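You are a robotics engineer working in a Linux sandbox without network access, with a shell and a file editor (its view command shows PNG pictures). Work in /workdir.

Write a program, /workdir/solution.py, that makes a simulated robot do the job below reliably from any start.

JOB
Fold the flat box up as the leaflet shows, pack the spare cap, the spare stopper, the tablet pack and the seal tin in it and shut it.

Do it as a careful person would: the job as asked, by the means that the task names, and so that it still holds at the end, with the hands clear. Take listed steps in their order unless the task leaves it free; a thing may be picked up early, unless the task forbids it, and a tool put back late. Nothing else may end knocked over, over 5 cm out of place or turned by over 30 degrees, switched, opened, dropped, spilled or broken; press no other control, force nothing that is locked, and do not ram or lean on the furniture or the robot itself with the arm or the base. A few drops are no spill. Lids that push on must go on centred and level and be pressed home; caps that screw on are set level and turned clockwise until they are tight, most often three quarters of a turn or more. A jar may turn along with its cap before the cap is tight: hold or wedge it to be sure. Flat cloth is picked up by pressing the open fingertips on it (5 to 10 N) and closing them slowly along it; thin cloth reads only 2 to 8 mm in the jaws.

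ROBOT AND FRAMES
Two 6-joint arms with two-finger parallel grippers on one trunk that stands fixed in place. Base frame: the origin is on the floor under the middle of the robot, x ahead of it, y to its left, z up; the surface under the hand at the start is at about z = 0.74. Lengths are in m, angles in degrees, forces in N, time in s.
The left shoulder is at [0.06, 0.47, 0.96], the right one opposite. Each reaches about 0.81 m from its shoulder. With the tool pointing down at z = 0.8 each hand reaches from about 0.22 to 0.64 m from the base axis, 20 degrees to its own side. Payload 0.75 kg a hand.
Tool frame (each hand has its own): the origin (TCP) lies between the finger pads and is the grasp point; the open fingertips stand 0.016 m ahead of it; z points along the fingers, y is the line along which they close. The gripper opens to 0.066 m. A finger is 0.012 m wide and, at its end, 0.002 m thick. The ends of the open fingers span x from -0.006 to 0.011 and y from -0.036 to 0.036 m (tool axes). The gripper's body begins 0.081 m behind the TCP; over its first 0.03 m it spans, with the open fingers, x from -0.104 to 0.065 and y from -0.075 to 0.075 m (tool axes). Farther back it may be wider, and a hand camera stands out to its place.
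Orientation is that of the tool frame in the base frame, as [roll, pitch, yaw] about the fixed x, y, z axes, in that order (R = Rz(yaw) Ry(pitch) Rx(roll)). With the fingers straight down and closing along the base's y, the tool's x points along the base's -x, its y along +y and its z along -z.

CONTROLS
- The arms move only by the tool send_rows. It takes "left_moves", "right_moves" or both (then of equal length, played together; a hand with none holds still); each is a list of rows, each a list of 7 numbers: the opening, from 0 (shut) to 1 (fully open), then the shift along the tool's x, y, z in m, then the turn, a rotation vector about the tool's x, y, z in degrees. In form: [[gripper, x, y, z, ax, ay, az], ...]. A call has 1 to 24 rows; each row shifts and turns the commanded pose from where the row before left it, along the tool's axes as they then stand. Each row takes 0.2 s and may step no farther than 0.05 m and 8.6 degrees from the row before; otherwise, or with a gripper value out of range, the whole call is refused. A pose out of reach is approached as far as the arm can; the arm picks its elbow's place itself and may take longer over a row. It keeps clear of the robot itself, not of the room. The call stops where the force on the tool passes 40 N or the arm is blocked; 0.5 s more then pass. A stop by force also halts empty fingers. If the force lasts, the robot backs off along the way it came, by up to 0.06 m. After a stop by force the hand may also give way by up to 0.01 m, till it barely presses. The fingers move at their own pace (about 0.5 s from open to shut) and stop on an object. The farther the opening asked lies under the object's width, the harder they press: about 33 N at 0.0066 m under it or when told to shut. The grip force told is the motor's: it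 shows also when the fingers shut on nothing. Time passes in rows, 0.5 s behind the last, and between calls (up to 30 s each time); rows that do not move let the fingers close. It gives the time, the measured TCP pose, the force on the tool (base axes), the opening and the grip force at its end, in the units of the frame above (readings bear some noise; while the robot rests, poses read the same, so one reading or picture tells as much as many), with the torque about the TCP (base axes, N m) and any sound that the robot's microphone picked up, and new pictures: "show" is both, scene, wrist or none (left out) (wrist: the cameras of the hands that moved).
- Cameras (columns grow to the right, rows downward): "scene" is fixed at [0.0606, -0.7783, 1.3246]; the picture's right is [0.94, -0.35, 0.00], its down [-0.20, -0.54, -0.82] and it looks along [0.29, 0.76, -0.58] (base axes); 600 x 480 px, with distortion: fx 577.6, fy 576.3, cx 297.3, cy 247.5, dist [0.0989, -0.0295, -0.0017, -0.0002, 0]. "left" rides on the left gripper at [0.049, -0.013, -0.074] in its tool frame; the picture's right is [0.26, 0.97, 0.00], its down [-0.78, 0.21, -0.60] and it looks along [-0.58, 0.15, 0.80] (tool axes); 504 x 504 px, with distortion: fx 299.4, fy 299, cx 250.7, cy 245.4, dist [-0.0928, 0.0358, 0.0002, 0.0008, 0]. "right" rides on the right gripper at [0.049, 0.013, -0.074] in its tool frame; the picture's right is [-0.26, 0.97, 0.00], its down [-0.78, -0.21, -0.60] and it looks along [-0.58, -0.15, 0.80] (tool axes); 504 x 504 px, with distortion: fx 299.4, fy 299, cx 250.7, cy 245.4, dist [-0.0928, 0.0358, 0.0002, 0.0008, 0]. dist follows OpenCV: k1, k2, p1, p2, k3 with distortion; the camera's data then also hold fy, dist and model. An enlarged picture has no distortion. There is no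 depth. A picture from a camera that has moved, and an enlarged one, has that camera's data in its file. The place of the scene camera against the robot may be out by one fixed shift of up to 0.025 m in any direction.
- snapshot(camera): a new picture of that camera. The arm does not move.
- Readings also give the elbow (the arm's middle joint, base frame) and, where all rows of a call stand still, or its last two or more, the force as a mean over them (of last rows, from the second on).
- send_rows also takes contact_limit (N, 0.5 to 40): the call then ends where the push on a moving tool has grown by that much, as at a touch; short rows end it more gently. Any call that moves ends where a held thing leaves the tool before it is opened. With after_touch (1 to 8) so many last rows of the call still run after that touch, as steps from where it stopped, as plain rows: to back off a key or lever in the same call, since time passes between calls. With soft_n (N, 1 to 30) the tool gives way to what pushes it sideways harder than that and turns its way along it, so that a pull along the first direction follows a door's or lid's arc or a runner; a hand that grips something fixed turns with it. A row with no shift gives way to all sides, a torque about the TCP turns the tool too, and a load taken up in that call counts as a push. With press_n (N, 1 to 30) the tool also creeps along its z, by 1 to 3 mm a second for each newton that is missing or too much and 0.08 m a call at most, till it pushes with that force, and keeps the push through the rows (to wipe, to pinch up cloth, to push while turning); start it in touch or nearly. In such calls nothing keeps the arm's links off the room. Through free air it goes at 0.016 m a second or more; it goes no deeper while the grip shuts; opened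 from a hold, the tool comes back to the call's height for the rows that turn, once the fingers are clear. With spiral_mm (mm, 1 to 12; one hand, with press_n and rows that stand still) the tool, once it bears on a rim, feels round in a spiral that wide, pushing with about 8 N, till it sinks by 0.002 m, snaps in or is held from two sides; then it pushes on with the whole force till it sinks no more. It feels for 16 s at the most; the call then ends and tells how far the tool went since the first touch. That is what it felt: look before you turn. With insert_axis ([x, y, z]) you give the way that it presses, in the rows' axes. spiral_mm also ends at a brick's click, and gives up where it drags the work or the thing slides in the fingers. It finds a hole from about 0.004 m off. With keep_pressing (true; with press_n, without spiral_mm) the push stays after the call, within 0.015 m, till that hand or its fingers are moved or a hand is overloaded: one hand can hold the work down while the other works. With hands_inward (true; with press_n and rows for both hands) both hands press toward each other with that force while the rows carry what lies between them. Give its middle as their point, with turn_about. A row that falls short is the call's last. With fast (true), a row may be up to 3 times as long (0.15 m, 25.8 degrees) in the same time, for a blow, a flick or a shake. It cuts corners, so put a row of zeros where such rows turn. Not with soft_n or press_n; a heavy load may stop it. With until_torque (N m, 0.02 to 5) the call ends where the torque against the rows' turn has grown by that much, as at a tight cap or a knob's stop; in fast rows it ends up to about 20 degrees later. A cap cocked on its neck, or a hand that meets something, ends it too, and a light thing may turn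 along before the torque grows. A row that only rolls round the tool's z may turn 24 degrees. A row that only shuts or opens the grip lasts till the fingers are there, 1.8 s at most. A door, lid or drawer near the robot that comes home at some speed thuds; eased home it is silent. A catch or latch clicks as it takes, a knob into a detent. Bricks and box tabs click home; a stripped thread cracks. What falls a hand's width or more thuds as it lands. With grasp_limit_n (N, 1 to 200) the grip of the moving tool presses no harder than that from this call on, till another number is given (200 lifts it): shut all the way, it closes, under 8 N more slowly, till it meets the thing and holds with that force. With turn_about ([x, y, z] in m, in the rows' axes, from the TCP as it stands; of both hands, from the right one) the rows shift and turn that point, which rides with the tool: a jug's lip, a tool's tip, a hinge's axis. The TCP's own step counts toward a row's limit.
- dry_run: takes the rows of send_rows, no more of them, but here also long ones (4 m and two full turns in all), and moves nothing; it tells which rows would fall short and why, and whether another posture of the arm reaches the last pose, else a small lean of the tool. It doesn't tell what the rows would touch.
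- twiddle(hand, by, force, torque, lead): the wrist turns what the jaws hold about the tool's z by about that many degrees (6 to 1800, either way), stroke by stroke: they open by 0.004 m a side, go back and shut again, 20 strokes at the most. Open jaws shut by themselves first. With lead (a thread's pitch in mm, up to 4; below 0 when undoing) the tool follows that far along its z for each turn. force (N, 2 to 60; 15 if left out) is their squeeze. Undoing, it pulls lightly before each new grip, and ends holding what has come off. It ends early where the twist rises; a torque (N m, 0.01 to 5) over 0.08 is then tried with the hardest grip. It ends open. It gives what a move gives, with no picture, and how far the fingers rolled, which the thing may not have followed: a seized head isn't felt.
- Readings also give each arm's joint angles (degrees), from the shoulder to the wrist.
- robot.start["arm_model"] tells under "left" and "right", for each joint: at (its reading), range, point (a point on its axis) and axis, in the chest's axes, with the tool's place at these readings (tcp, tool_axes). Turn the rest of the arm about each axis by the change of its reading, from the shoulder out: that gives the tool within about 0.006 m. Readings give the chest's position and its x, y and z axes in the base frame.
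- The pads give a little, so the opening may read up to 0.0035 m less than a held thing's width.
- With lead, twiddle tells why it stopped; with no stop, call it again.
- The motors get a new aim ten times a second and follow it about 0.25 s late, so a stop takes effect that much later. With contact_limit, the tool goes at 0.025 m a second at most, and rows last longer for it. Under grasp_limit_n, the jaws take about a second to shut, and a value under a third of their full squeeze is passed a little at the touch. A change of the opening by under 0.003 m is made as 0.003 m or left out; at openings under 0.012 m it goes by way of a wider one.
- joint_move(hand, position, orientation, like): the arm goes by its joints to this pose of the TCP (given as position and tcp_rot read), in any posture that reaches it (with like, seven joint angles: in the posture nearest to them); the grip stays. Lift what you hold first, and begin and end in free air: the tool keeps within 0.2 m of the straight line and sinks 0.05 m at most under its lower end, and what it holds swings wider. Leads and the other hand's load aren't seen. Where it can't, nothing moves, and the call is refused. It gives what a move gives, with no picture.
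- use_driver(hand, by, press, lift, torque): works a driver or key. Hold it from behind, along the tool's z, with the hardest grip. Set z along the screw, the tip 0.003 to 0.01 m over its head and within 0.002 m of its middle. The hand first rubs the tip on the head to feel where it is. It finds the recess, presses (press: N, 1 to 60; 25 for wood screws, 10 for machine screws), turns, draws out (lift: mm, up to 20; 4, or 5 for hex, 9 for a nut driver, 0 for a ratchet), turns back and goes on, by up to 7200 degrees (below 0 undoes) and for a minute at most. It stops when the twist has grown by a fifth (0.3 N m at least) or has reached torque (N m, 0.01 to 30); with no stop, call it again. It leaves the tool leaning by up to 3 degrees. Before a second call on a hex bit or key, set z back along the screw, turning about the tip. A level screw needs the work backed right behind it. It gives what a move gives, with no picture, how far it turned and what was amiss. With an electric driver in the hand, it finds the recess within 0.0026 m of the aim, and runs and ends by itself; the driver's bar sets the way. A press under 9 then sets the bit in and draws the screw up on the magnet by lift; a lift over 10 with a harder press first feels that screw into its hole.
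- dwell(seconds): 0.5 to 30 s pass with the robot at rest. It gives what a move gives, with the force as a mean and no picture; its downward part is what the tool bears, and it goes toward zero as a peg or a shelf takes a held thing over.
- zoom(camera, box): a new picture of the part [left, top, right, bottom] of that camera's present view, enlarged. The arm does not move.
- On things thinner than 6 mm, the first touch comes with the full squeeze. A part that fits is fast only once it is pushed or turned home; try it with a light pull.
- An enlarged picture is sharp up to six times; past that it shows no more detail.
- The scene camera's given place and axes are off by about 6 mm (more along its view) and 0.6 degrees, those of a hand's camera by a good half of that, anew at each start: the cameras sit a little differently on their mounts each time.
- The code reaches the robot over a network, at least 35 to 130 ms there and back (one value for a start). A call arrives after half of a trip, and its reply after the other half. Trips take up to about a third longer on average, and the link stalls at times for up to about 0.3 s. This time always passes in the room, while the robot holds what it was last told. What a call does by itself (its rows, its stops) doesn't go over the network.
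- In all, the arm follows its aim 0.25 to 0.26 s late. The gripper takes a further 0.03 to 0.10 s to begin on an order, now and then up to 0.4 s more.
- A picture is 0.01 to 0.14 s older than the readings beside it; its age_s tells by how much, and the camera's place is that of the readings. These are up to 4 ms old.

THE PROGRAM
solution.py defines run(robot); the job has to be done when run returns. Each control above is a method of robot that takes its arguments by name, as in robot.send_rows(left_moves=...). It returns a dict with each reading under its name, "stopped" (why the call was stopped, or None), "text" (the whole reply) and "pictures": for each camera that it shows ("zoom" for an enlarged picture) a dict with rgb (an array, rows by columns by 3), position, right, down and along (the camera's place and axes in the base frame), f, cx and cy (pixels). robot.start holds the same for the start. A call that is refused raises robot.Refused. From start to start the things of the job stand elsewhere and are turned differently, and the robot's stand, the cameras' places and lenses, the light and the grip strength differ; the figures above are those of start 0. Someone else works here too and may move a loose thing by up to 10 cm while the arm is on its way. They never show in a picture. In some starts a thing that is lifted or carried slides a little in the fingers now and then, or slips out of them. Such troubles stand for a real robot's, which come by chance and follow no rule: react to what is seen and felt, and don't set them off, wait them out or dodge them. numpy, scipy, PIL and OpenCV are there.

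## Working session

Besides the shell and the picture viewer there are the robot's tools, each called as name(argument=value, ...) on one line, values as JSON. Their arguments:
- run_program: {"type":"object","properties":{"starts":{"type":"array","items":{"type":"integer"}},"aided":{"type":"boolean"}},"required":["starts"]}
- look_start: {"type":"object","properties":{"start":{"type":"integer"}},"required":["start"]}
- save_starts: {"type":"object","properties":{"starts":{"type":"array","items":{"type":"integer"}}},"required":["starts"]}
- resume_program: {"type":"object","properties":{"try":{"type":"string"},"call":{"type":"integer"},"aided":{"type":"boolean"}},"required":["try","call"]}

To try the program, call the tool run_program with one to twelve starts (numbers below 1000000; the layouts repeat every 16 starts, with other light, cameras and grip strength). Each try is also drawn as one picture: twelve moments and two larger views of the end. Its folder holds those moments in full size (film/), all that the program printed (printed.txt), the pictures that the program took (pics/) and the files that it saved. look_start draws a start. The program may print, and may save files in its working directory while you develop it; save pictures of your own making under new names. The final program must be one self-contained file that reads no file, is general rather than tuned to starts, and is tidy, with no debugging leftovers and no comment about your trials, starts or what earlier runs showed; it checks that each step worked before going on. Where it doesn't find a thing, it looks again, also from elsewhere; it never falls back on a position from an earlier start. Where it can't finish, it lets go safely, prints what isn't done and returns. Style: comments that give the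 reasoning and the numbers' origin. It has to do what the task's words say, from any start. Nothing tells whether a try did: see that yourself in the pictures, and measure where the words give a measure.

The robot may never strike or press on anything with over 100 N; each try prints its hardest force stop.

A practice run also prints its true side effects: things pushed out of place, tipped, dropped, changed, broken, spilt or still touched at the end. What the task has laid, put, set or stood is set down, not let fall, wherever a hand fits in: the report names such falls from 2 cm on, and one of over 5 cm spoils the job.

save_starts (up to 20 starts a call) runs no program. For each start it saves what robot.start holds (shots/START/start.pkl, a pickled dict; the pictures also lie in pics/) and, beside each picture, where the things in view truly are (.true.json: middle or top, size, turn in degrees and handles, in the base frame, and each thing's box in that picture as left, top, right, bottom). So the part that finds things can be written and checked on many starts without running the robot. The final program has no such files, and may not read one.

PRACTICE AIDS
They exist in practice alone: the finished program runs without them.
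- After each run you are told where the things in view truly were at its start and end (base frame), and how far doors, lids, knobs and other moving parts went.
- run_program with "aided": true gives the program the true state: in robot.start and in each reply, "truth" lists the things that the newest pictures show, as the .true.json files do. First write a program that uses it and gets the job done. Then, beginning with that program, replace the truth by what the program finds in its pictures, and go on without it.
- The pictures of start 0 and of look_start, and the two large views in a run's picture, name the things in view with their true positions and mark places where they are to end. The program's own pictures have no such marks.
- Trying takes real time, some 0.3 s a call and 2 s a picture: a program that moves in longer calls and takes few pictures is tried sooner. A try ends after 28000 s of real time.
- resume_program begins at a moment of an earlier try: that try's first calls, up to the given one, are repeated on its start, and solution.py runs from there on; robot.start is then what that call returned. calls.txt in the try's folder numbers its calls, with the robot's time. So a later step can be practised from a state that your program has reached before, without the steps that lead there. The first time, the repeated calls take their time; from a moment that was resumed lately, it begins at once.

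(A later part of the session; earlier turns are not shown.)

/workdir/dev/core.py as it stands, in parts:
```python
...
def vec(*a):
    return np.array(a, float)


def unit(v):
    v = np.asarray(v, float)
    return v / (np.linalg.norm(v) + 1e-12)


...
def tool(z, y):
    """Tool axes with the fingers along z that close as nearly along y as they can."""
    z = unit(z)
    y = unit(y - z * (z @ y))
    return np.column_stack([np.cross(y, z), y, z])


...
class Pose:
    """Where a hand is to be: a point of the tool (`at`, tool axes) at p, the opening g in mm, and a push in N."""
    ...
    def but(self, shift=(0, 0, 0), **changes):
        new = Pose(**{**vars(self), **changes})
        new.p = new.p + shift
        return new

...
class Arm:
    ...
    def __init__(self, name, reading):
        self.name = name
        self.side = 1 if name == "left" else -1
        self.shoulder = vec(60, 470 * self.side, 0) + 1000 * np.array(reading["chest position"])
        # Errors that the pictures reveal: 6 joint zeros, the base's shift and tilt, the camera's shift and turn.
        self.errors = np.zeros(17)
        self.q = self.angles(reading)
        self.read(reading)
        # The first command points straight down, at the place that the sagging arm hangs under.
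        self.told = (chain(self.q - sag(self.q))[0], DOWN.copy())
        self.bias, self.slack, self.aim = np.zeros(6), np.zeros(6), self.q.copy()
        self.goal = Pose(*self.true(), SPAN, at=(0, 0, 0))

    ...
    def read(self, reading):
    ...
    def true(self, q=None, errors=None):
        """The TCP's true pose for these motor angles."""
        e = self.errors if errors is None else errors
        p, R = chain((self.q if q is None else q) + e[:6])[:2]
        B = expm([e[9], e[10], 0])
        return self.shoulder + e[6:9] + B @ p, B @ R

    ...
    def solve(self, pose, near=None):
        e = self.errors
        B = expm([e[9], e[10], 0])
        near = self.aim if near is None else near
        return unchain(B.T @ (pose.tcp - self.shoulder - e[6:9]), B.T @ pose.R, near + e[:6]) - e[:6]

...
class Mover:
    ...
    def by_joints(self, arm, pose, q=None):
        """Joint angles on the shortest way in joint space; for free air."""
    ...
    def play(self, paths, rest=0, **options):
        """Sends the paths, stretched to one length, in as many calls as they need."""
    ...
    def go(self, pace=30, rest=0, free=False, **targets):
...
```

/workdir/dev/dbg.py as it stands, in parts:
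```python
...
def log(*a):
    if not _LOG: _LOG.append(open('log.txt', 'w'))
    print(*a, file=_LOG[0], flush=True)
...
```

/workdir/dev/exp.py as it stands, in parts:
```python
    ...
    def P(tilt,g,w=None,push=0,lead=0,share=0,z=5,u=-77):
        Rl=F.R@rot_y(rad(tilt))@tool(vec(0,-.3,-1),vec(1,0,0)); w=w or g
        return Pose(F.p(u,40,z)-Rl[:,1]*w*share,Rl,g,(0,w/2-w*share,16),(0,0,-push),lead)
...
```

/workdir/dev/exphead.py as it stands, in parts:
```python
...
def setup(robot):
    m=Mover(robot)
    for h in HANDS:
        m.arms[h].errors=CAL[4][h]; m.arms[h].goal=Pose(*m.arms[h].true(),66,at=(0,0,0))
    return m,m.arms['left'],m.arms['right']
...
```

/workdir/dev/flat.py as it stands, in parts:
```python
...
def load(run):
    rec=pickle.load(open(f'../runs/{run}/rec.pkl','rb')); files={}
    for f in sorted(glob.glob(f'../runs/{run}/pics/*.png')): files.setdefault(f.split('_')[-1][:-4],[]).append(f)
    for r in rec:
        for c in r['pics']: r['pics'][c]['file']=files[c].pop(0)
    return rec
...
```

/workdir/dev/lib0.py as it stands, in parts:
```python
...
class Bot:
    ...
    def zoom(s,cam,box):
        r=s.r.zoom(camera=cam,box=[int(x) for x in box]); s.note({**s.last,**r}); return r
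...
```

```bash
cd /workdir; cat $(ls -d runs/* | tail -1)/log.txt
```

```text
7 16 goal [-77.  40.   5.] is [-90.6  39.3   3.5] F [-6.   5.  21.2] rs=19  box [0.438, 0.005, 0.742] -172.0 tilt 0
9 open goal [-77.  40.   5.] is [-90.2  38.    4.2] F [-1.1 -3.8 17.4] rs=4  box [0.442, 0.003, 0.742] -172.0 tilt 0
13 24 goal [-77.  40.   5.] is [-93.7  38.4   3.6] F [-10.    8.7  23.4] rs=31  box [0.436, 0.004, 0.742] -172.0 tilt 0
15 open goal [-77.  40.   5.] is [-92.1  36.4   4.5] F [-1.  -3.6 17.5] rs=10  box [0.439, 0.003, 0.742] -172.0 tilt 0
22 110 goal [-82.6  30.   30.2] is [-84.1  30.6  29.9] F [-7.6  7.2  4.6] rs=106  box [0.441, 0.005, 0.741] -172.0 tilt 0
24 back goal [-111.9   30.    23.3] is [-109.8   30.9   24.4] F [-0.2 -1.9  2.2] rs=52  box [0.441, 0.005, 0.741] -172.0 tilt 0
26 130 goal [-73.4  30.   25.4] is [-71.4  32.9  24.4] F [-5.1  7.5  6.6] rs=132  box [0.441, 0.005, 0.741] -173.0 tilt 0
28 back goal [-111.9   30.    23.3] is [-110.8   30.4   23.8] F [ 0.9 -1.7  4.1] rs=67  box [0.441, 0.005, 0.741] -173.0 tilt 0
30 130 goal [-73.4  30.   25.4] is [-66.5  34.2  26.5] F [-6.3  7.7  8. ] rbe=-2 rfe=-2 rs=136  box [0.441, 0.005, 0.741] -173.0 tilt 0
32 held goal [-73.4  30.   25.4] is [-66.5  34.2  26.5] F [-6.3  7.7  8. ] rbe=-4 rfe=-4 rs=136  box [0.441, 0.005, 0.741] -173.0 tilt 0
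34 back goal [-111.9   30.    23.3] is [-110.3   31.1   24.1] F [ 0.6 -0.8  2.4] rbe=-1 rfe=-1 rs=79  box [0.441, 0.005, 0.741] -173.0 tilt 0
36 130 goal [-73.4  30.   25.4] is [-66.2  35.   26.6] F [-6.5  8.5  9.2] rbe=-3 rfe=-3 rs=136  box [0.441, 0.005, 0.741] -173.0 tilt 0
38 held goal [-73.4  30.   25.4] is [-66.2  35.   26.6] F [-6.5  8.5  9.2] rbe=-10 rfe=-10 rs=139  box [0.441, 0.004, 0.741] -172.0 tilt 0
40 back goal [-111.9   30.    23.3] is [-109.6   30.1   24.1] F [ 0.7 -1.   3. ] rbe=-0 rfe=-1 rs=83  box [0.441, 0.004, 0.741] -172.0 tilt 0
42 150 goal [-66.3  30.   17.8] is [-62.5  34.5  22.5] F [-9.2 16.5 18.9] rbe=-22 rfe=-22 rs=145  box [0.441, 0.004, 0.741] -172.0 tilt 0
44 back goal [-111.9   30.    23.3] is [-110.7   30.3   24.1] F [0.6 1.4 2.5] rbe=-10 rfe=-10 rs=84  box [0.441, 0.004, 0.741] -172.0 tilt 0
46 150 goal [-66.3  30.   17.8] is [-61.4  34.8  22.2] F [-10.1  15.7  17.1] rbe=-28 rfe=-28 rs=147  box [0.441, 0.004, 0.741] -172.0 tilt 0
48 held goal [-66.3  30.   17.8] is [-61.4  34.8  22.2] F [-10.1  15.7  17.1] rbe=-55 rfe=-56 rs=154  box [0.442, 0.003, 0.741] -172.0 tilt 0
50 back goal [-111.9   30.    23.3] is [-110.6   29.9   24.6] F [ 0.7 -1.9  3.2] rbe=-29 rfe=-29 rs=91  box [0.442, 0.003, 0.741] -172.0 tilt 0
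52 later goal [-111.9   30.    23.3] is [-110.6   29.9   24.6] F [ 0.7 -1.9  3.2] rbe=-29 rfe=-29 rs=91  box [0.442, 0.003, 0.741] -172.0 tilt 0
   STOP 55 stopped in row 3 (left hand): the force on the tool passed its limit at 40 N (the readings are from after the 
```

```bash
cd /workdir/dev
cat > plan_view.py <<'E'
import pickle,cv2,numpy as np,sys
def proj(c,P):
    X=(P/1000-np.array(c['position']))@np.array([c['right'],c['down'],c['along']]).T
    K=np.array([[c['f'],0,c['cx']],[0,c.get('fy',c['f']),c['cy']],[0,0,1]])
    u=cv2.projectPoints(X.reshape(-1,3),np.zeros(3),np.zeros(3),K,np.array(c.get('dist',[0]*5),float))[0].reshape(*P.shape[:-1],2)
    u[(X[...,2]<.02)|(np.hypot(X[...,0],X[...,1])>1.3*X[...,2])]=-9
    return u.astype('f4')
out=[]
for st in(0,4,6,9,13,14):
    s=pickle.load(open(f'../shots/{st}/start.pkl','rb')); c=s['pictures']['scene']
    X,Y=np.meshgrid(np.arange(600,0,-2.),np.arange(500,-500,-2.),indexing='ij')
    im=cv2.remap(np.array(c['rgb']),*proj(c,np.dstack([X,Y,X*0+833])).transpose(2,0,1),1)[...,::-1].copy()
    im=(255*(im/255.)**.6).astype('u1')
    for x in(100,150,200,250): cv2.line(im,(0,(600-x)//2),(500,(600-x)//2),(0,255,255),1); cv2.putText(im,str(x),(2,(600-x)//2),0,.4,(0,255,255))
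    cv2.putText(im,str(st),(2,15),0,.6,(0,255,255)); out.append(im)
cv2.imwrite('/tmp/m.png',np.vstack([np.hstack(out[:3]),np.hstack(out[3:])]))
E
python3 plan_view.py
```

```text
(no output)
```

View /tmp/m.png

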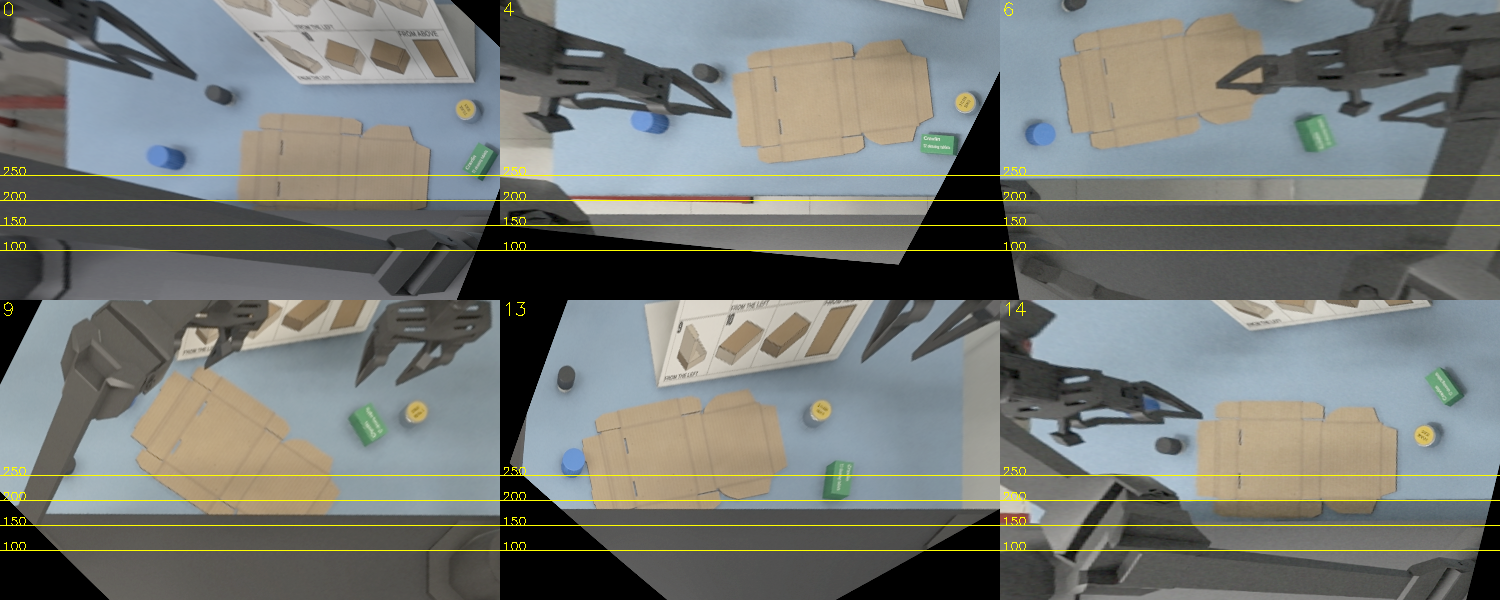

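```bash
cd /workdir/dev; python3 - <<'E'
s=open('plan_view.py').read()
s=s[:s.index('out=[]')]
open('planv.py','w').write(s)
exec(s)
out=[]
for st in range(16):
    s=pickle.load(open(f'../shots/{st}/start.pkl','rb')); c=s['pictures']['scene']
    X,Y=np.meshgrid(np.arange(780,100,-2.5),np.arange(560,-560,-2.5),indexing='ij')
    im=cv2.remap(np.array(c['rgb']),*proj(c,np.dstack([X,Y,X*0+740])).transpose(2,0,1),1)[...,::-1].copy()
    im=(255*(im/255.)**.7).astype('u1')
    for x in(200,300,400,500,600): cv2.line(im,(0,int((780-x)/2.5)),(500,int((780-x)/2.5)),(0,255,255) if x!=500 else (0,0,255),1); cv2.putText(im,str(x),(2,int((780-x)/2.5)),0,.35,(0,255,255))
    cv2.line(im,(224,0),(224,300),(0,255,255),1)
    cv2.putText(im,str(st),(2,15),0,.6,(0,255,255)); out.append(im)
cv2.imwrite('/tmp/m.png',np.vstack([np.hstack(out[i:i+4]) for i in range(0,16,4)]))
E
```

```text
(no output)
```

View /tmp/m.png

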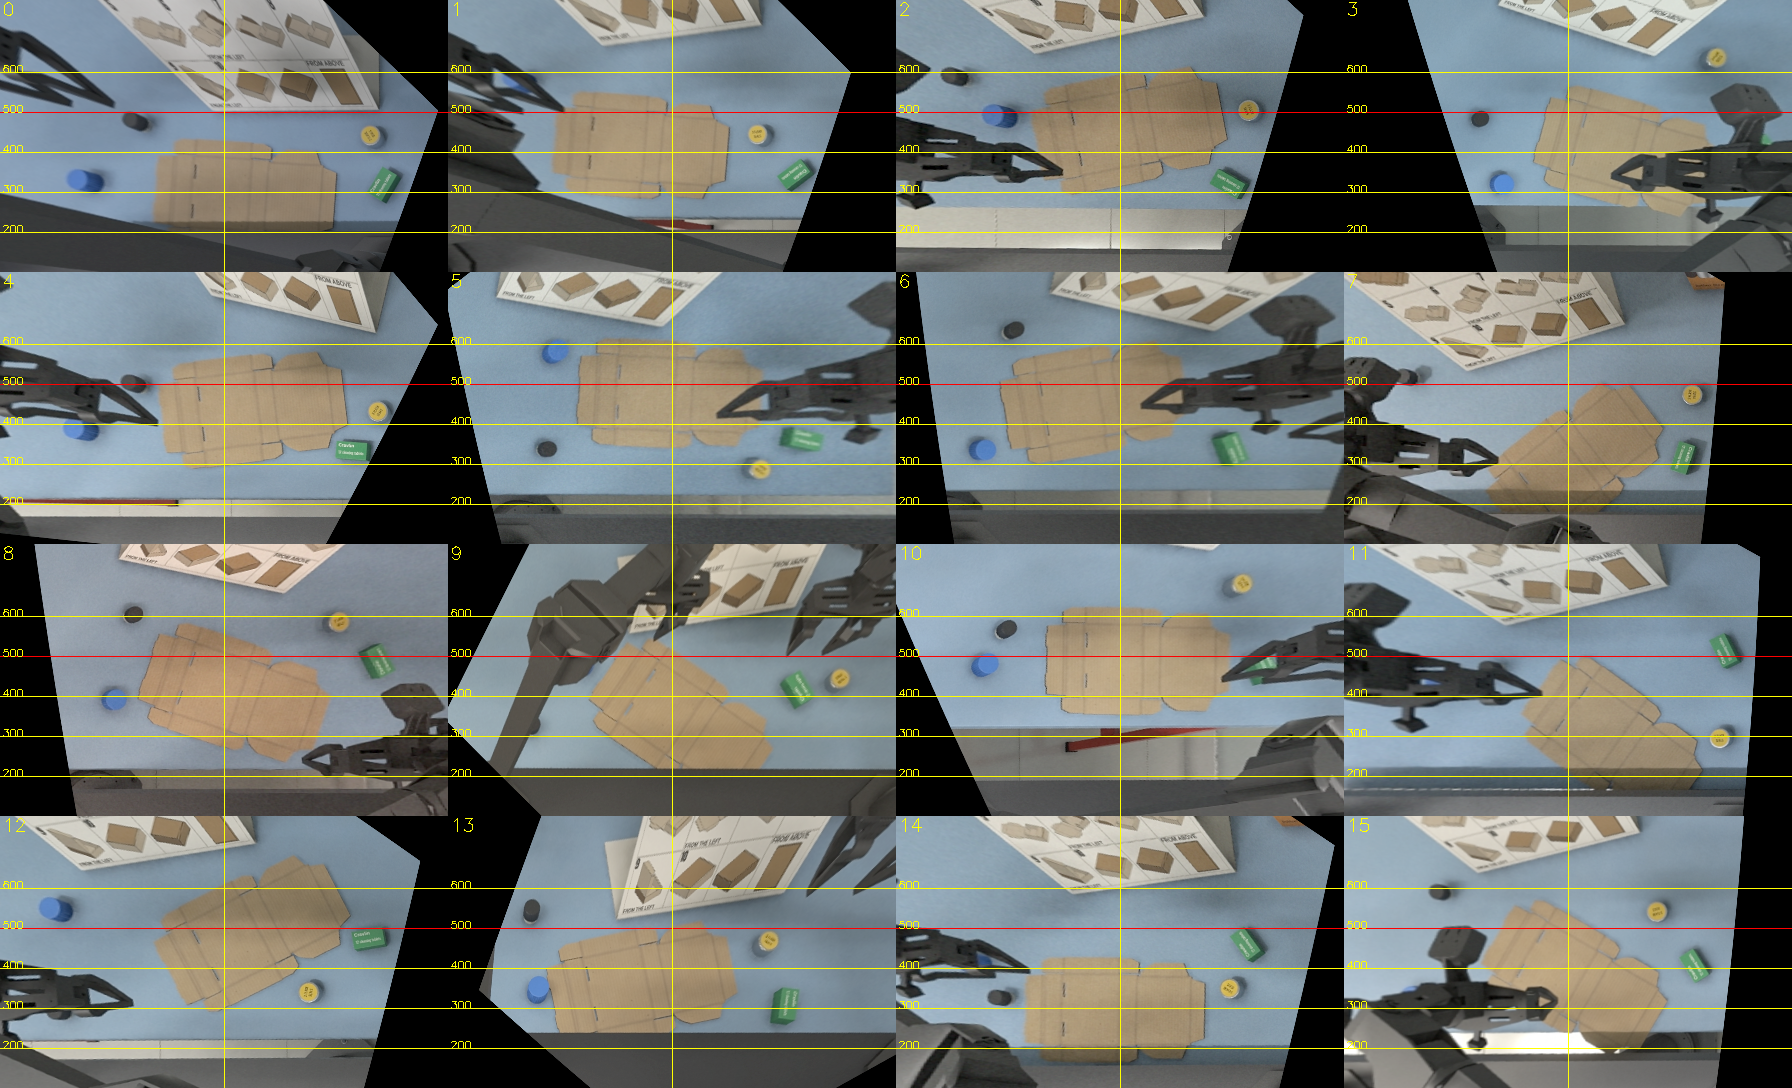

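```bash
cd /workdir/dev
cat > exp.py <<'E'
def main(robot):
    m,L,R=setup(robot)
    c=robot.start['pictures']['scene']; C=1000*np.array(c['position'])
    m.go(left=L.goal.but((-50,200,0)))
    p=vec(400,-120,930); d=unit(p-C); z=unit(np.cross(d,np.cross(vec(0,0,-1),d))); log(C,d,z)
    out=[]
    for y in(d,np.cross(z,d)):
        best=min((Pose(p,tool(z,s*y),66,at=(0,0,-70)) for s in(1,-1)),key=lambda P:np.abs(R.solve(P)-R.q).sum())
        m.play({'right':m.by_joints(R,best)},2)
        r=robot.snapshot(camera='scene'); X=np.array([c['right'],c['down'],c['along']])@(p-C); u=X[:2]/X[2]*c['f']+[c['cx'],c['cy']]
        k=c['f']*190/X[2]; r=robot.zoom(camera='scene',box=[int(max(u[0]-k,0)),int(max(u[1]-k,0)),int(min(u[0]+k,599)),int(min(u[1]+k,479))])
        out.append((R.true(),r['pictures']['zoom']))
    pickle.dump(out,open('hand.pkl','wb'))
E
cat core.py box.py dbg.py exphead.py exp.py > ../solution.py
```

```text
(no output)
```

run_program(starts=[4], aided=true)

```text
start 4: the program ran to its end; ended at 8 s after 7 calls; force stops 0; side effects: none; picture: runs/019_start4/film.png
truly, at the start (base frame, m): flat box middle [0.441, 0.005, 0.741], turned -173.0 degrees; spare cap middle [0.39, 0.353, 0.752], turned 129.0 degrees; flat box inside top [0.442, 0.003, 0.743], turned -173.0 degrees; spare stopper middle [0.501, 0.221, 0.753], turned 144.0 degrees; tablet pack middle [0.339, -0.312, 0.75], turned -94.0 degrees; seal tin middle [0.435, -0.375, 0.749], turned -31.0 degrees; flat box wall top middle [0.426, 0.125, 0.741], turned to -0.0 degrees (shut 90.0, open 0.0); flat box inner wall middle [0.423, 0.149, 0.741], turned to 0.0 degrees (shut 90.0, open 0.0); flat box front wall middle [0.429, 0.1, 0.741], turned to -0.0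 degrees (shut 90.0, open 0.0); flat box right front ear middle [0.317, 0.088, 0.741], turned to -0.0 degrees (shut 90.0, open 0.0); flat box right back ear middle [0.341, -0.103, 0.741], turned to 0.0 degrees (shut 90.0, open 0.0); flat box left front ear middle [0.541, 0.116, 0.741], turned to -0.0 degrees (shut 90.0, open 0.0); flat box right side middle [0.329, -0.009, 0.741], turned to 0.0 degrees (shut 90.0, open 0.0); flat box right lid wing middle [0.363, -0.195, 0.741], turned to 0.0 degrees (shut 90.0, open 0.0); flat box back wall middle [0.453, -0.09, 0.741], turned to -0.0 degrees (shut 90.0, open 0.0); flat box left side middle [0.554, 0.019, 0.741], turned to 0.0 degrees (shut 90.0, open 0.0)
truly, at the end (base frame, m): flat box middle [0.441, 0.005, 0.741], turned -173.0 degrees; spare cap middle [0.39, 0.353, 0.752], turned 129.0 degrees; flat box inside top [0.442, 0.003, 0.743], turned -173.0 degrees; spare stopper middle [0.501, 0.221, 0.753], turned 144.0 degrees; tablet pack middle [0.339, -0.312, 0.75], turned -94.0 degrees; seal tin middle [0.435, -0.375, 0.749], turned -31.0 degrees; flat box right lid wing middle [0.363, -0.195, 0.741], turned to 0.0 degrees (shut 90.0, open 0.0); flat box right back ear middle [0.341, -0.103, 0.741], turned to 0.0 degrees (shut 90.0, open 0.0); flat box lid middle [0.465, -0.18, 0.741], turned to 0.0 degrees (shut 90.0, open 0.0); flat box back wall middle [0.453, -0.09, 0.741], turned to -0.0 degrees (shut 90.0, open 0.0); flat box lid flap middle [0.476, -0.265, 0.741], turned to 0.0 degrees (shut 90.0, open 0.0); flat box right side middle [0.329, -0.009, 0.741], turned to 0.0 degrees (shut 90.0, open 0.0); flat box left lid wing middle [0.568, -0.169, 0.741], turned to 0.0 degrees (shut 90.0, open 0.0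); flat box left back ear middle [0.565, -0.075, 0.741], turned to 0.0 degrees (shut 90.0, open 0.0); flat box left side middle [0.554, 0.019, 0.741], turned to 0.0 degrees (shut 90.0, open 0.0); flat box right front ear middle [0.317, 0.088, 0.741], turned to -0.0 degrees (shut 90.0, open 0.0)
truly, parts that move: flat box wall top turns from 90 (shut) to 0 (open) degrees: -0 at the start, -0 to -0 on the way, -0 at the end; flat box inner wall turns from 90 (shut) to 0 (open) degrees: 0 at the start, 0 to 0 on the way, 0 at the end; flat box front wall turns from 90 (shut) to 0 (open) degrees: -0 at the start, -0 to -0 on the way, -0 at the end; flat box right front ear turns from 90 (shut) to 0 (open) degrees: -0 at the start, -0 to -0 on the way, -0 at the end; flat box right back ear turns from 90 (shut) to 0 (open) degrees: 0 at the start, 0 to 0 on the way, 0 at the end; flat box left front ear turns from 90 (shut) to 0 (open) degrees: -0 at the start, -0 to -0 on the way, -0 at the end; flat box right side turns from 90 (shut) to 0 (open) degrees: 0 at the start, 0 to 0 on the way, 0 at the end; flat box right lid wing turns from 90 (shut) to 0 (open) degrees: 0 at the start, 0 to 0 on the way, 0 at the end
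```

```bash
cd /workdir/dev; D=$(ls -d ../runs/* | tail -1); cat $D/log.txt; python3 - $D <<'E'
from planv import *
o=[]
for k,((p,R),c) in enumerate(pickle.load(open(sys.argv[1]+'/hand.pkl','rb'))):
    Z,A=np.meshgrid(np.arange(-210,40,.33),np.arange(-130,130,.33),indexing='ij')
    P=p+Z[...,None]*R[:,2]+A[...,None]*R[:,k]
    im=cv2.remap(np.array(c['rgb']),*proj(c,P).transpose(2,0,1),1)[...,::-1].copy(); im=(255*(im/255.)**.5).astype('u1')
    for a in range(-120,130,20): x=int((a+130)/.33); cv2.line(im,(x,0),(x,800),(0,200,200),1); cv2.putText(im,str(a),(x,12),0,.4,(0,0,255))
    for a in range(-200,40,20): x=int((a+210)/.33); cv2.line(im,(0,x),(800,x),(0,200,200),1); cv2.putText(im,str(a),(0,x),0,.4,(0,0,255))
    o.append(im)
cv2.imwrite('/tmp/m.png',np.hstack(o))
E
```

```text
[ 186.3 -693.7 1361.3] [ 0.3  0.8 -0.6] [-0.2 -0.5 -0.8]
```

View /tmp/m.png

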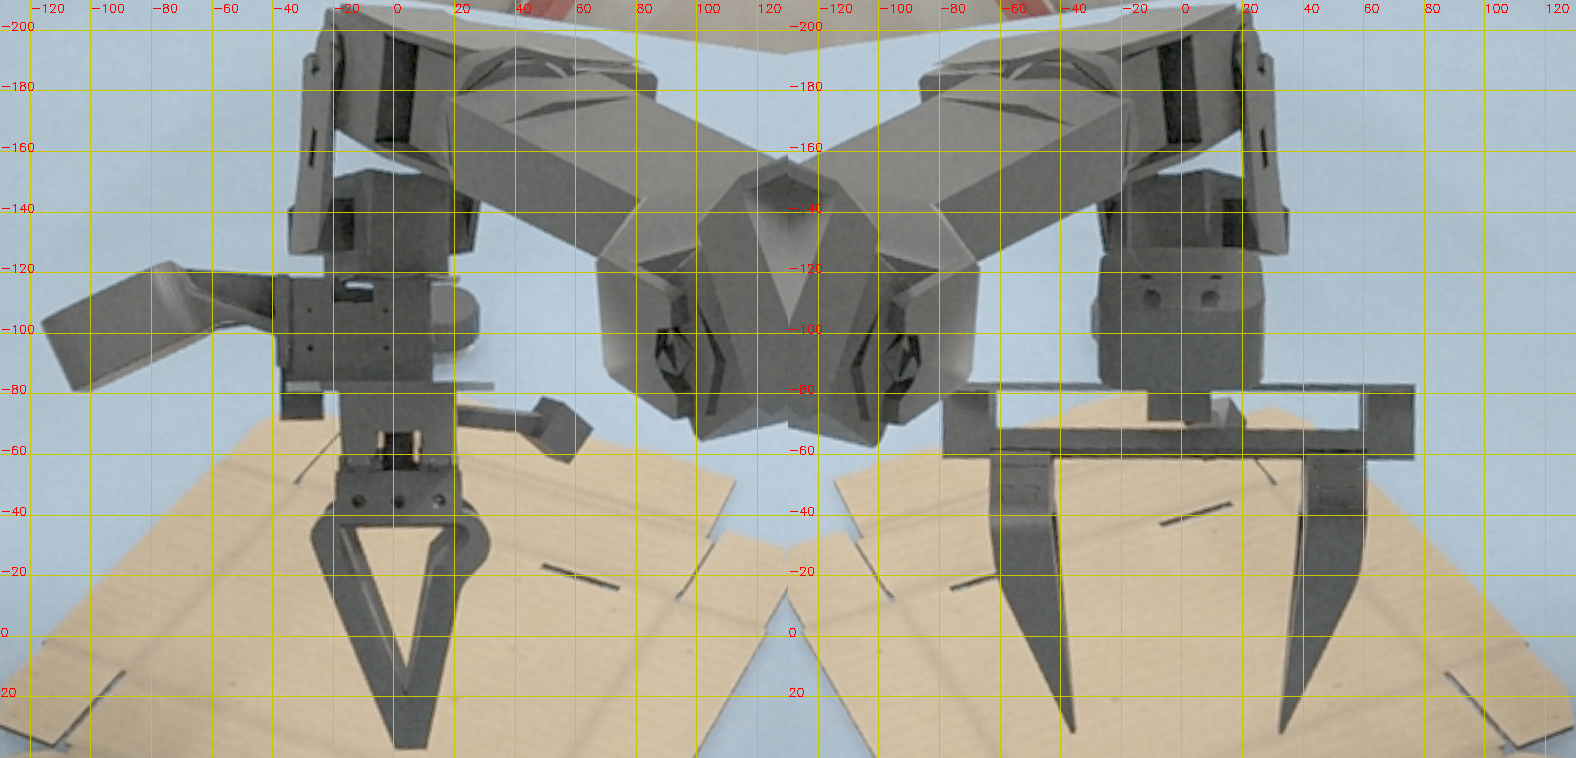

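```bash
cd /workdir/dev; wc -l *.py; cat core.py
```

```text
   47 box.py
  268 core.py
   30 dbg.py
   39 errfit.py
   42 errfit2.py
   24 errfit3.py
   13 exp.py
   27 exphead.py
   70 flat.py
   20 geo0.py
   21 ident.py
   22 ident2.py
   21 ident3.py
   15 kin.py
   97 lib0.py
   10 mont.py
   16 plan_view.py
    7 planv.py
   19 plot.py
   14 rect.py
   28 stiff.py
    8 t1.py
  858 total
import cv2
import numpy as np
from scipy.ndimage import gaussian_filter1d, map_coordinates
from scipy.spatial.transform import Rotation

# ----------------------------------------------------------------------------------------------
# Small geometry.  Lengths are in mm throughout, except in the robot's own calls.
# ----------------------------------------------------------------------------------------------
HANDS = ("left", "right")
TABLE = 740.0
UP = np.array([0.0, 0.0, 1.0])
DOWN = np.diag([-1.0, 1.0, -1.0])
rad, deg = np.radians, np.degrees


def vec(*a):
    return np.array(a, float)


def unit(v):
    v = np.asarray(v, float)
    return v / (np.linalg.norm(v) + 1e-12)


def rot_y(a):
    c, s = np.cos(a), np.sin(a)
    return np.array([[c, 0, s], [0, 1, 0], [-s, 0, c]])


def rot_z(a):
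    c, s = np.cos(a), np.sin(a)
    return np.array([[c, -s, 0], [s, c, 0], [0, 0, 1]])


def expm(w):
    return cv2.Rodrigues(np.asarray(w, float))[0]


def logm(R):
    return Rotation.from_matrix(R).as_rotvec()


def tool(z, y):
    """Tool axes with the fingers along z that close as nearly along y as they can."""
    z = unit(z)
    y = unit(y - z * (z @ y))
    return np.column_stack([np.cross(y, z), y, z])


class Trouble(Exception):
    """A step could not be done."""


# ----------------------------------------------------------------------------------------------
# The arms
# ----------------------------------------------------------------------------------------------
# Links as robot.start["arm_model"] gives them with all joints at zero.
TURNS = (rot_z, rot_y, rot_y, rot_z, rot_y, rot_z)
LINKS = np.array([[0, 0, 0], [59.55, 0, 300], [0, 0, 200], [0, 0, 100], [0, 0, 104.7], [0, 0, 95]])
UPPER, CRANK = np.hypot(59.55, 300), np.arctan2(59.55, 300)
FORE, HAND = 300.0, 199.7
# The joints' ranges less a margin for the lag; the elbow is straight at 11 degrees.
Q_LOW, Q_HIGH = rad([-170, -100, 22, -171, -101, -171]), rad([170, 66, 172, 171, 122, 171])
# Servo gains (N m / rad) and dry friction as a play (degrees) of this kind of arm.
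GAIN = vec(70, 265, 250, 55, 70, 15)
PLAY = rad([0.05, 0.78, 0.35, 0.1, 0.15, 0.15])
SAG = rad(0.12)                 # rad per N m of own weight at the shoulder and the elbow
TIP = 16.0                      # fingertips ahead of the TCP
SPAN = 66.0                     # widest opening


def chain(q):
    """Pose of the TCP from the shoulder, and the joints' places and axes."""
    R, p, places, axes = np.eye(3), np.zeros(3), [], []
    for turn, link, a in zip(TURNS, LINKS, q):
        places.append(p)
        axes.append(R[:, 2 if turn is rot_z else 1])
        R = R @ turn(a)
        p = p + R @ link
    return p, R, np.array(places), np.array(axes)


def unchain(p, R, near):
    """Joint angles for a TCP pose from the shoulder, with the wrist's posture nearest to `near`."""
    w = p - HAND * R[:, 2]
    c = (w @ w - UPPER ** 2 - FORE ** 2) / (2 * UPPER * FORE)
    bend = np.arccos(np.clip(c, -1, 1))
    waist = np.arctan2(w[1], w[0])
    lift = np.arctan2(np.hypot(w[0], w[1]), w[2]) - np.arctan2(FORE * np.sin(bend), UPPER + FORE * np.cos(bend))
    W = (rot_z(waist) @ rot_y(lift + bend)).T @ R
    both = [vec(waist, lift - CRANK, bend + CRANK, np.arctan2(s * W[1, 2], s * W[0, 2]),
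                s * np.arccos(np.clip(W[2, 2], -1, 1)), np.arctan2(s * W[2, 1], -s * W[2, 0])) for s in (1, -1)]
    return min(both, key=lambda q: np.abs(q - near).sum())


def within(q):
    return bool((q > Q_LOW).all() and (q < Q_HIGH).all())


def sag(q):
    """How far the arm's own weight (about 0.8, 0.7 and 0.9 kg a link) pulls the joints down."""
    p, R, places, _ = chain(q)
    reach = np.hypot(*np.array([0.68 * places[2], places[3], p - 125 * R[:, 2], places[2]])[:, :2].T) / 1000
    mass = vec(0.8, 0.7, 0.9)
    return SAG * 9.81 * vec(0, mass @ reach[:3], mass[1:] @ (reach[1:3] - reach[3]), 0, 0, 0)


class Pose:
    """Where a hand is to be: a point of the tool (`at`, tool axes) at p, the opening g in mm, and a push in N."""

    def __init__(self, p, R, g, at=(0, 0, TIP), push=(0, 0, 0), lead=1.0):
        self.p, self.R, self.g, self.lead = np.array(p, float), R, float(g), lead
        self.at, self.push = np.array(at, float), np.array(push, float)

    @property
    def tcp(self):
        return self.p - self.R @ self.at

    def but(self, shift=(0, 0, 0), **changes):
        new = Pose(**{**vars(self), **changes})
        new.p = new.p + shift
        return new

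    def toward(self, other, t):
        at = self.at + t * (other.at - self.at)
        return Pose(self.p + t * (other.p - self.p), self.R @ expm(t * logm(self.R.T @ other.R)),
                    self.g + t * (other.g - self.g), at, self.push + t * (other.push - self.push), other.lead)


class Arm:
    """One arm: what its motors read, what it was told, and where its hand truly is."""

    def __init__(self, name, reading):
        self.name = name
        self.side = 1 if name == "left" else -1
        self.shoulder = vec(60, 470 * self.side, 0) + 1000 * np.array(reading["chest position"])
        # Errors that the pictures reveal: 6 joint zeros, the base's shift and tilt, the camera's shift and turn.
        self.errors = np.zeros(17)
        self.q = self.angles(reading)
        self.read(reading)
        # The first command points straight down, at the place that the sagging arm hangs under.
        self.told = (chain(self.q - sag(self.q))[0], DOWN.copy())
        self.bias, self.slack, self.aim = np.zeros(6), np.zeros(6), self.q.copy()
        self.goal = Pose(*self.true(), SPAN, at=(0, 0, 0))

    def angles(self, reading):
        return rad(np.delete(reading[self.name + "_joint angles"], 2)) * vec(-self.side, 1, 1, -self.side, 1, -self.side)

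    def read(self, reading):
        # The pose is read more finely than the joints, so the angles come from it.
        R = Rotation.from_euler("xyz", reading[self.name + "_tcp_rot"], degrees=True).as_matrix()
        rough = self.angles(reading)
        q = unchain(1000 * np.array(reading[self.name + "_position"]) - self.shoulder, R, rough)
        self.q = q if np.abs(q - rough).max() < rad(0.6) else rough
        self.width = 1000 * reading[self.name + "_width"]
        self.force = np.array(reading[self.name + "_contact_force"])

    def true(self, q=None, errors=None):
        """The TCP's true pose for these motor angles."""
        e = self.errors if errors is None else errors
        p, R = chain((self.q if q is None else q) + e[:6])[:2]
        B = expm([e[9], e[10], 0])
        return self.shoulder + e[6:9] + B @ p, B @ R

    def point(self, at=None):
        p, R = self.true()
        return p + R @ (self.goal.at if at is None else np.asarray(at, float))

    def solve(self, pose, near=None):
        e = self.errors
        B = expm([e[9], e[10], 0])
        near = self.aim if near is None else near
        return unchain(B.T @ (pose.tcp - self.shoulder - e[6:9]), B.T @ pose.R, near + e[:6]) - e[:6]

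    def rows(self, q, pose):
        """Rows that bring the motors to q: the command leads by the play, the sag and the wanted push."""
        self.slack = np.clip(self.slack + (q - self.aim) / rad(0.15), -1, 1)
        self.aim = q
        p, R, places, axes = chain(q)
        lever = np.cross(axes, p + R @ pose.at - places) / 1000
        p, R = chain(q + self.bias + PLAY * self.slack * pose.lead - sag(q) + lever @ pose.push / GAIN)[:2]
        p0, R0 = self.told
        self.told = (p, R)
        return p - p0, R0, logm(R0.T @ R)

    def learn(self):
        """In free air, what is left between aim and reading is the command's own offset."""
        self.bias += 0.6 * np.clip(self.aim - self.q, -rad(1.5), rad(1.5)) * (np.abs(self.slack) > 0.9)


class Mover:
    """Plays paths for one or both hands."""

    def __init__(self, robot):
        self.robot = robot
        self.reading = robot.start
        self.arms = {h: Arm(h, robot.start) for h in HANDS}

    def take(self, reading):
        self.reading = reading
        for arm in self.arms.values():
            arm.read(reading)

    def straight(self, arm, poses, pace):
        """Joint angles along straight lines through the poses, at `pace` mm a row at the most."""
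        path, last, q = [], arm.goal, arm.aim
        for pose in poses:
            last = Pose(last.tcp + last.R @ pose.at, last.R, last.g, pose.at, last.push)
            n = max(np.linalg.norm(pose.p - last.p) / pace, deg(np.linalg.norm(logm(last.R.T @ pose.R))) / min(7, pace),
                    np.linalg.norm(pose.push - last.push) / 4, abs(pose.g - last.g) / max(2 * pace, 8), 1)
            n = int(np.ceil(n))
            for i in range(1, n + 1):
                step = last.toward(pose, i / n)
                q = arm.solve(step, q)
                if not within(q):
                    raise Trouble(f"the {arm.name} arm does not reach {step.p.round()}")
                path.append((q, step))
            last = pose
        return path

    def by_joints(self, arm, pose, q=None):
        """Joint angles on the shortest way in joint space; for free air."""
        q = arm.solve(pose) if q is None else q
        if not within(q):
            raise Trouble(f"the {arm.name} arm does not reach {pose.p.round()}")
        n = int(max(np.linalg.norm(pose.tcp - arm.goal.tcp) / 35, deg(np.abs(q - arm.aim)).max() / 7)) + 1
        return [(arm.aim + (q - arm.aim) * i / n, pose.but(g=arm.goal.g + (pose.g - arm.goal.g) * i / n))
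                for i in range(1, n + 1)]

    def play(self, paths, rest=0, **options):
        """Sends the paths, stretched to one length, in as many calls as they need."""
        n = max(len(path) for path in paths.values())
        rows = {h: [] for h in paths}
        for i in range(n + rest):
            steps = {}
            for h, path in paths.items():
                q, pose = path[min((i + 1) * len(path) // n, len(path)) - 1] if (i + 1) * len(path) >= n else (self.arms[h].aim, self.arms[h].goal)
                steps[h] = self.arms[h].rows(q, pose) + (pose.g,)
                self.arms[h].goal = pose
            parts = int(max(max(np.linalg.norm(d) / 48, deg(np.linalg.norm(w)) / 8.4) for d, _, w, _ in steps.values())) + 1
            for h, (d, R, w, g) in steps.items():
                for k in range(parts):
                    shift = (R @ expm(w * k / parts)).T @ d / parts / 1000
                    rows[h].append([float(x) for x in (np.clip(g / SPAN, 0, 1), *shift, *deg(w / parts))])
        total = len(next(iter(rows.values())))
        for i in range(0, total, 24):
            self.take(self.robot.send_rows(**{h + "_moves": r[i:i + 24] for h, r in rows.items()}, **options))
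            if self.reading["stopped"]:
                self.after_stop(paths)
                return False
        return True

    def after_stop(self, hands):
        """A stop drops the rest of the call and leaves the command where the hand is."""
        for h in hands:
            arm = self.arms[h]
            arm.told = chain(arm.q - sag(arm.q))[:2]
            arm.aim, arm.slack, arm.bias = arm.q.copy(), np.zeros(6), np.zeros(6)
            arm.goal = Pose(*arm.true(), arm.goal.g, at=(0, 0, 0))

    def go(self, pace=30, rest=0, free=False, **targets):
        options = {k: targets.pop(k) for k in list(targets) if k not in HANDS}
        paths = {h: self.straight(self.arms[h], t if isinstance(t, list) else [t], pace) for h, t in targets.items()}
        done = self.play(paths, rest, **options)
        if free and done:
            for h in targets:
                self.arms[h].learn()
        return done
```

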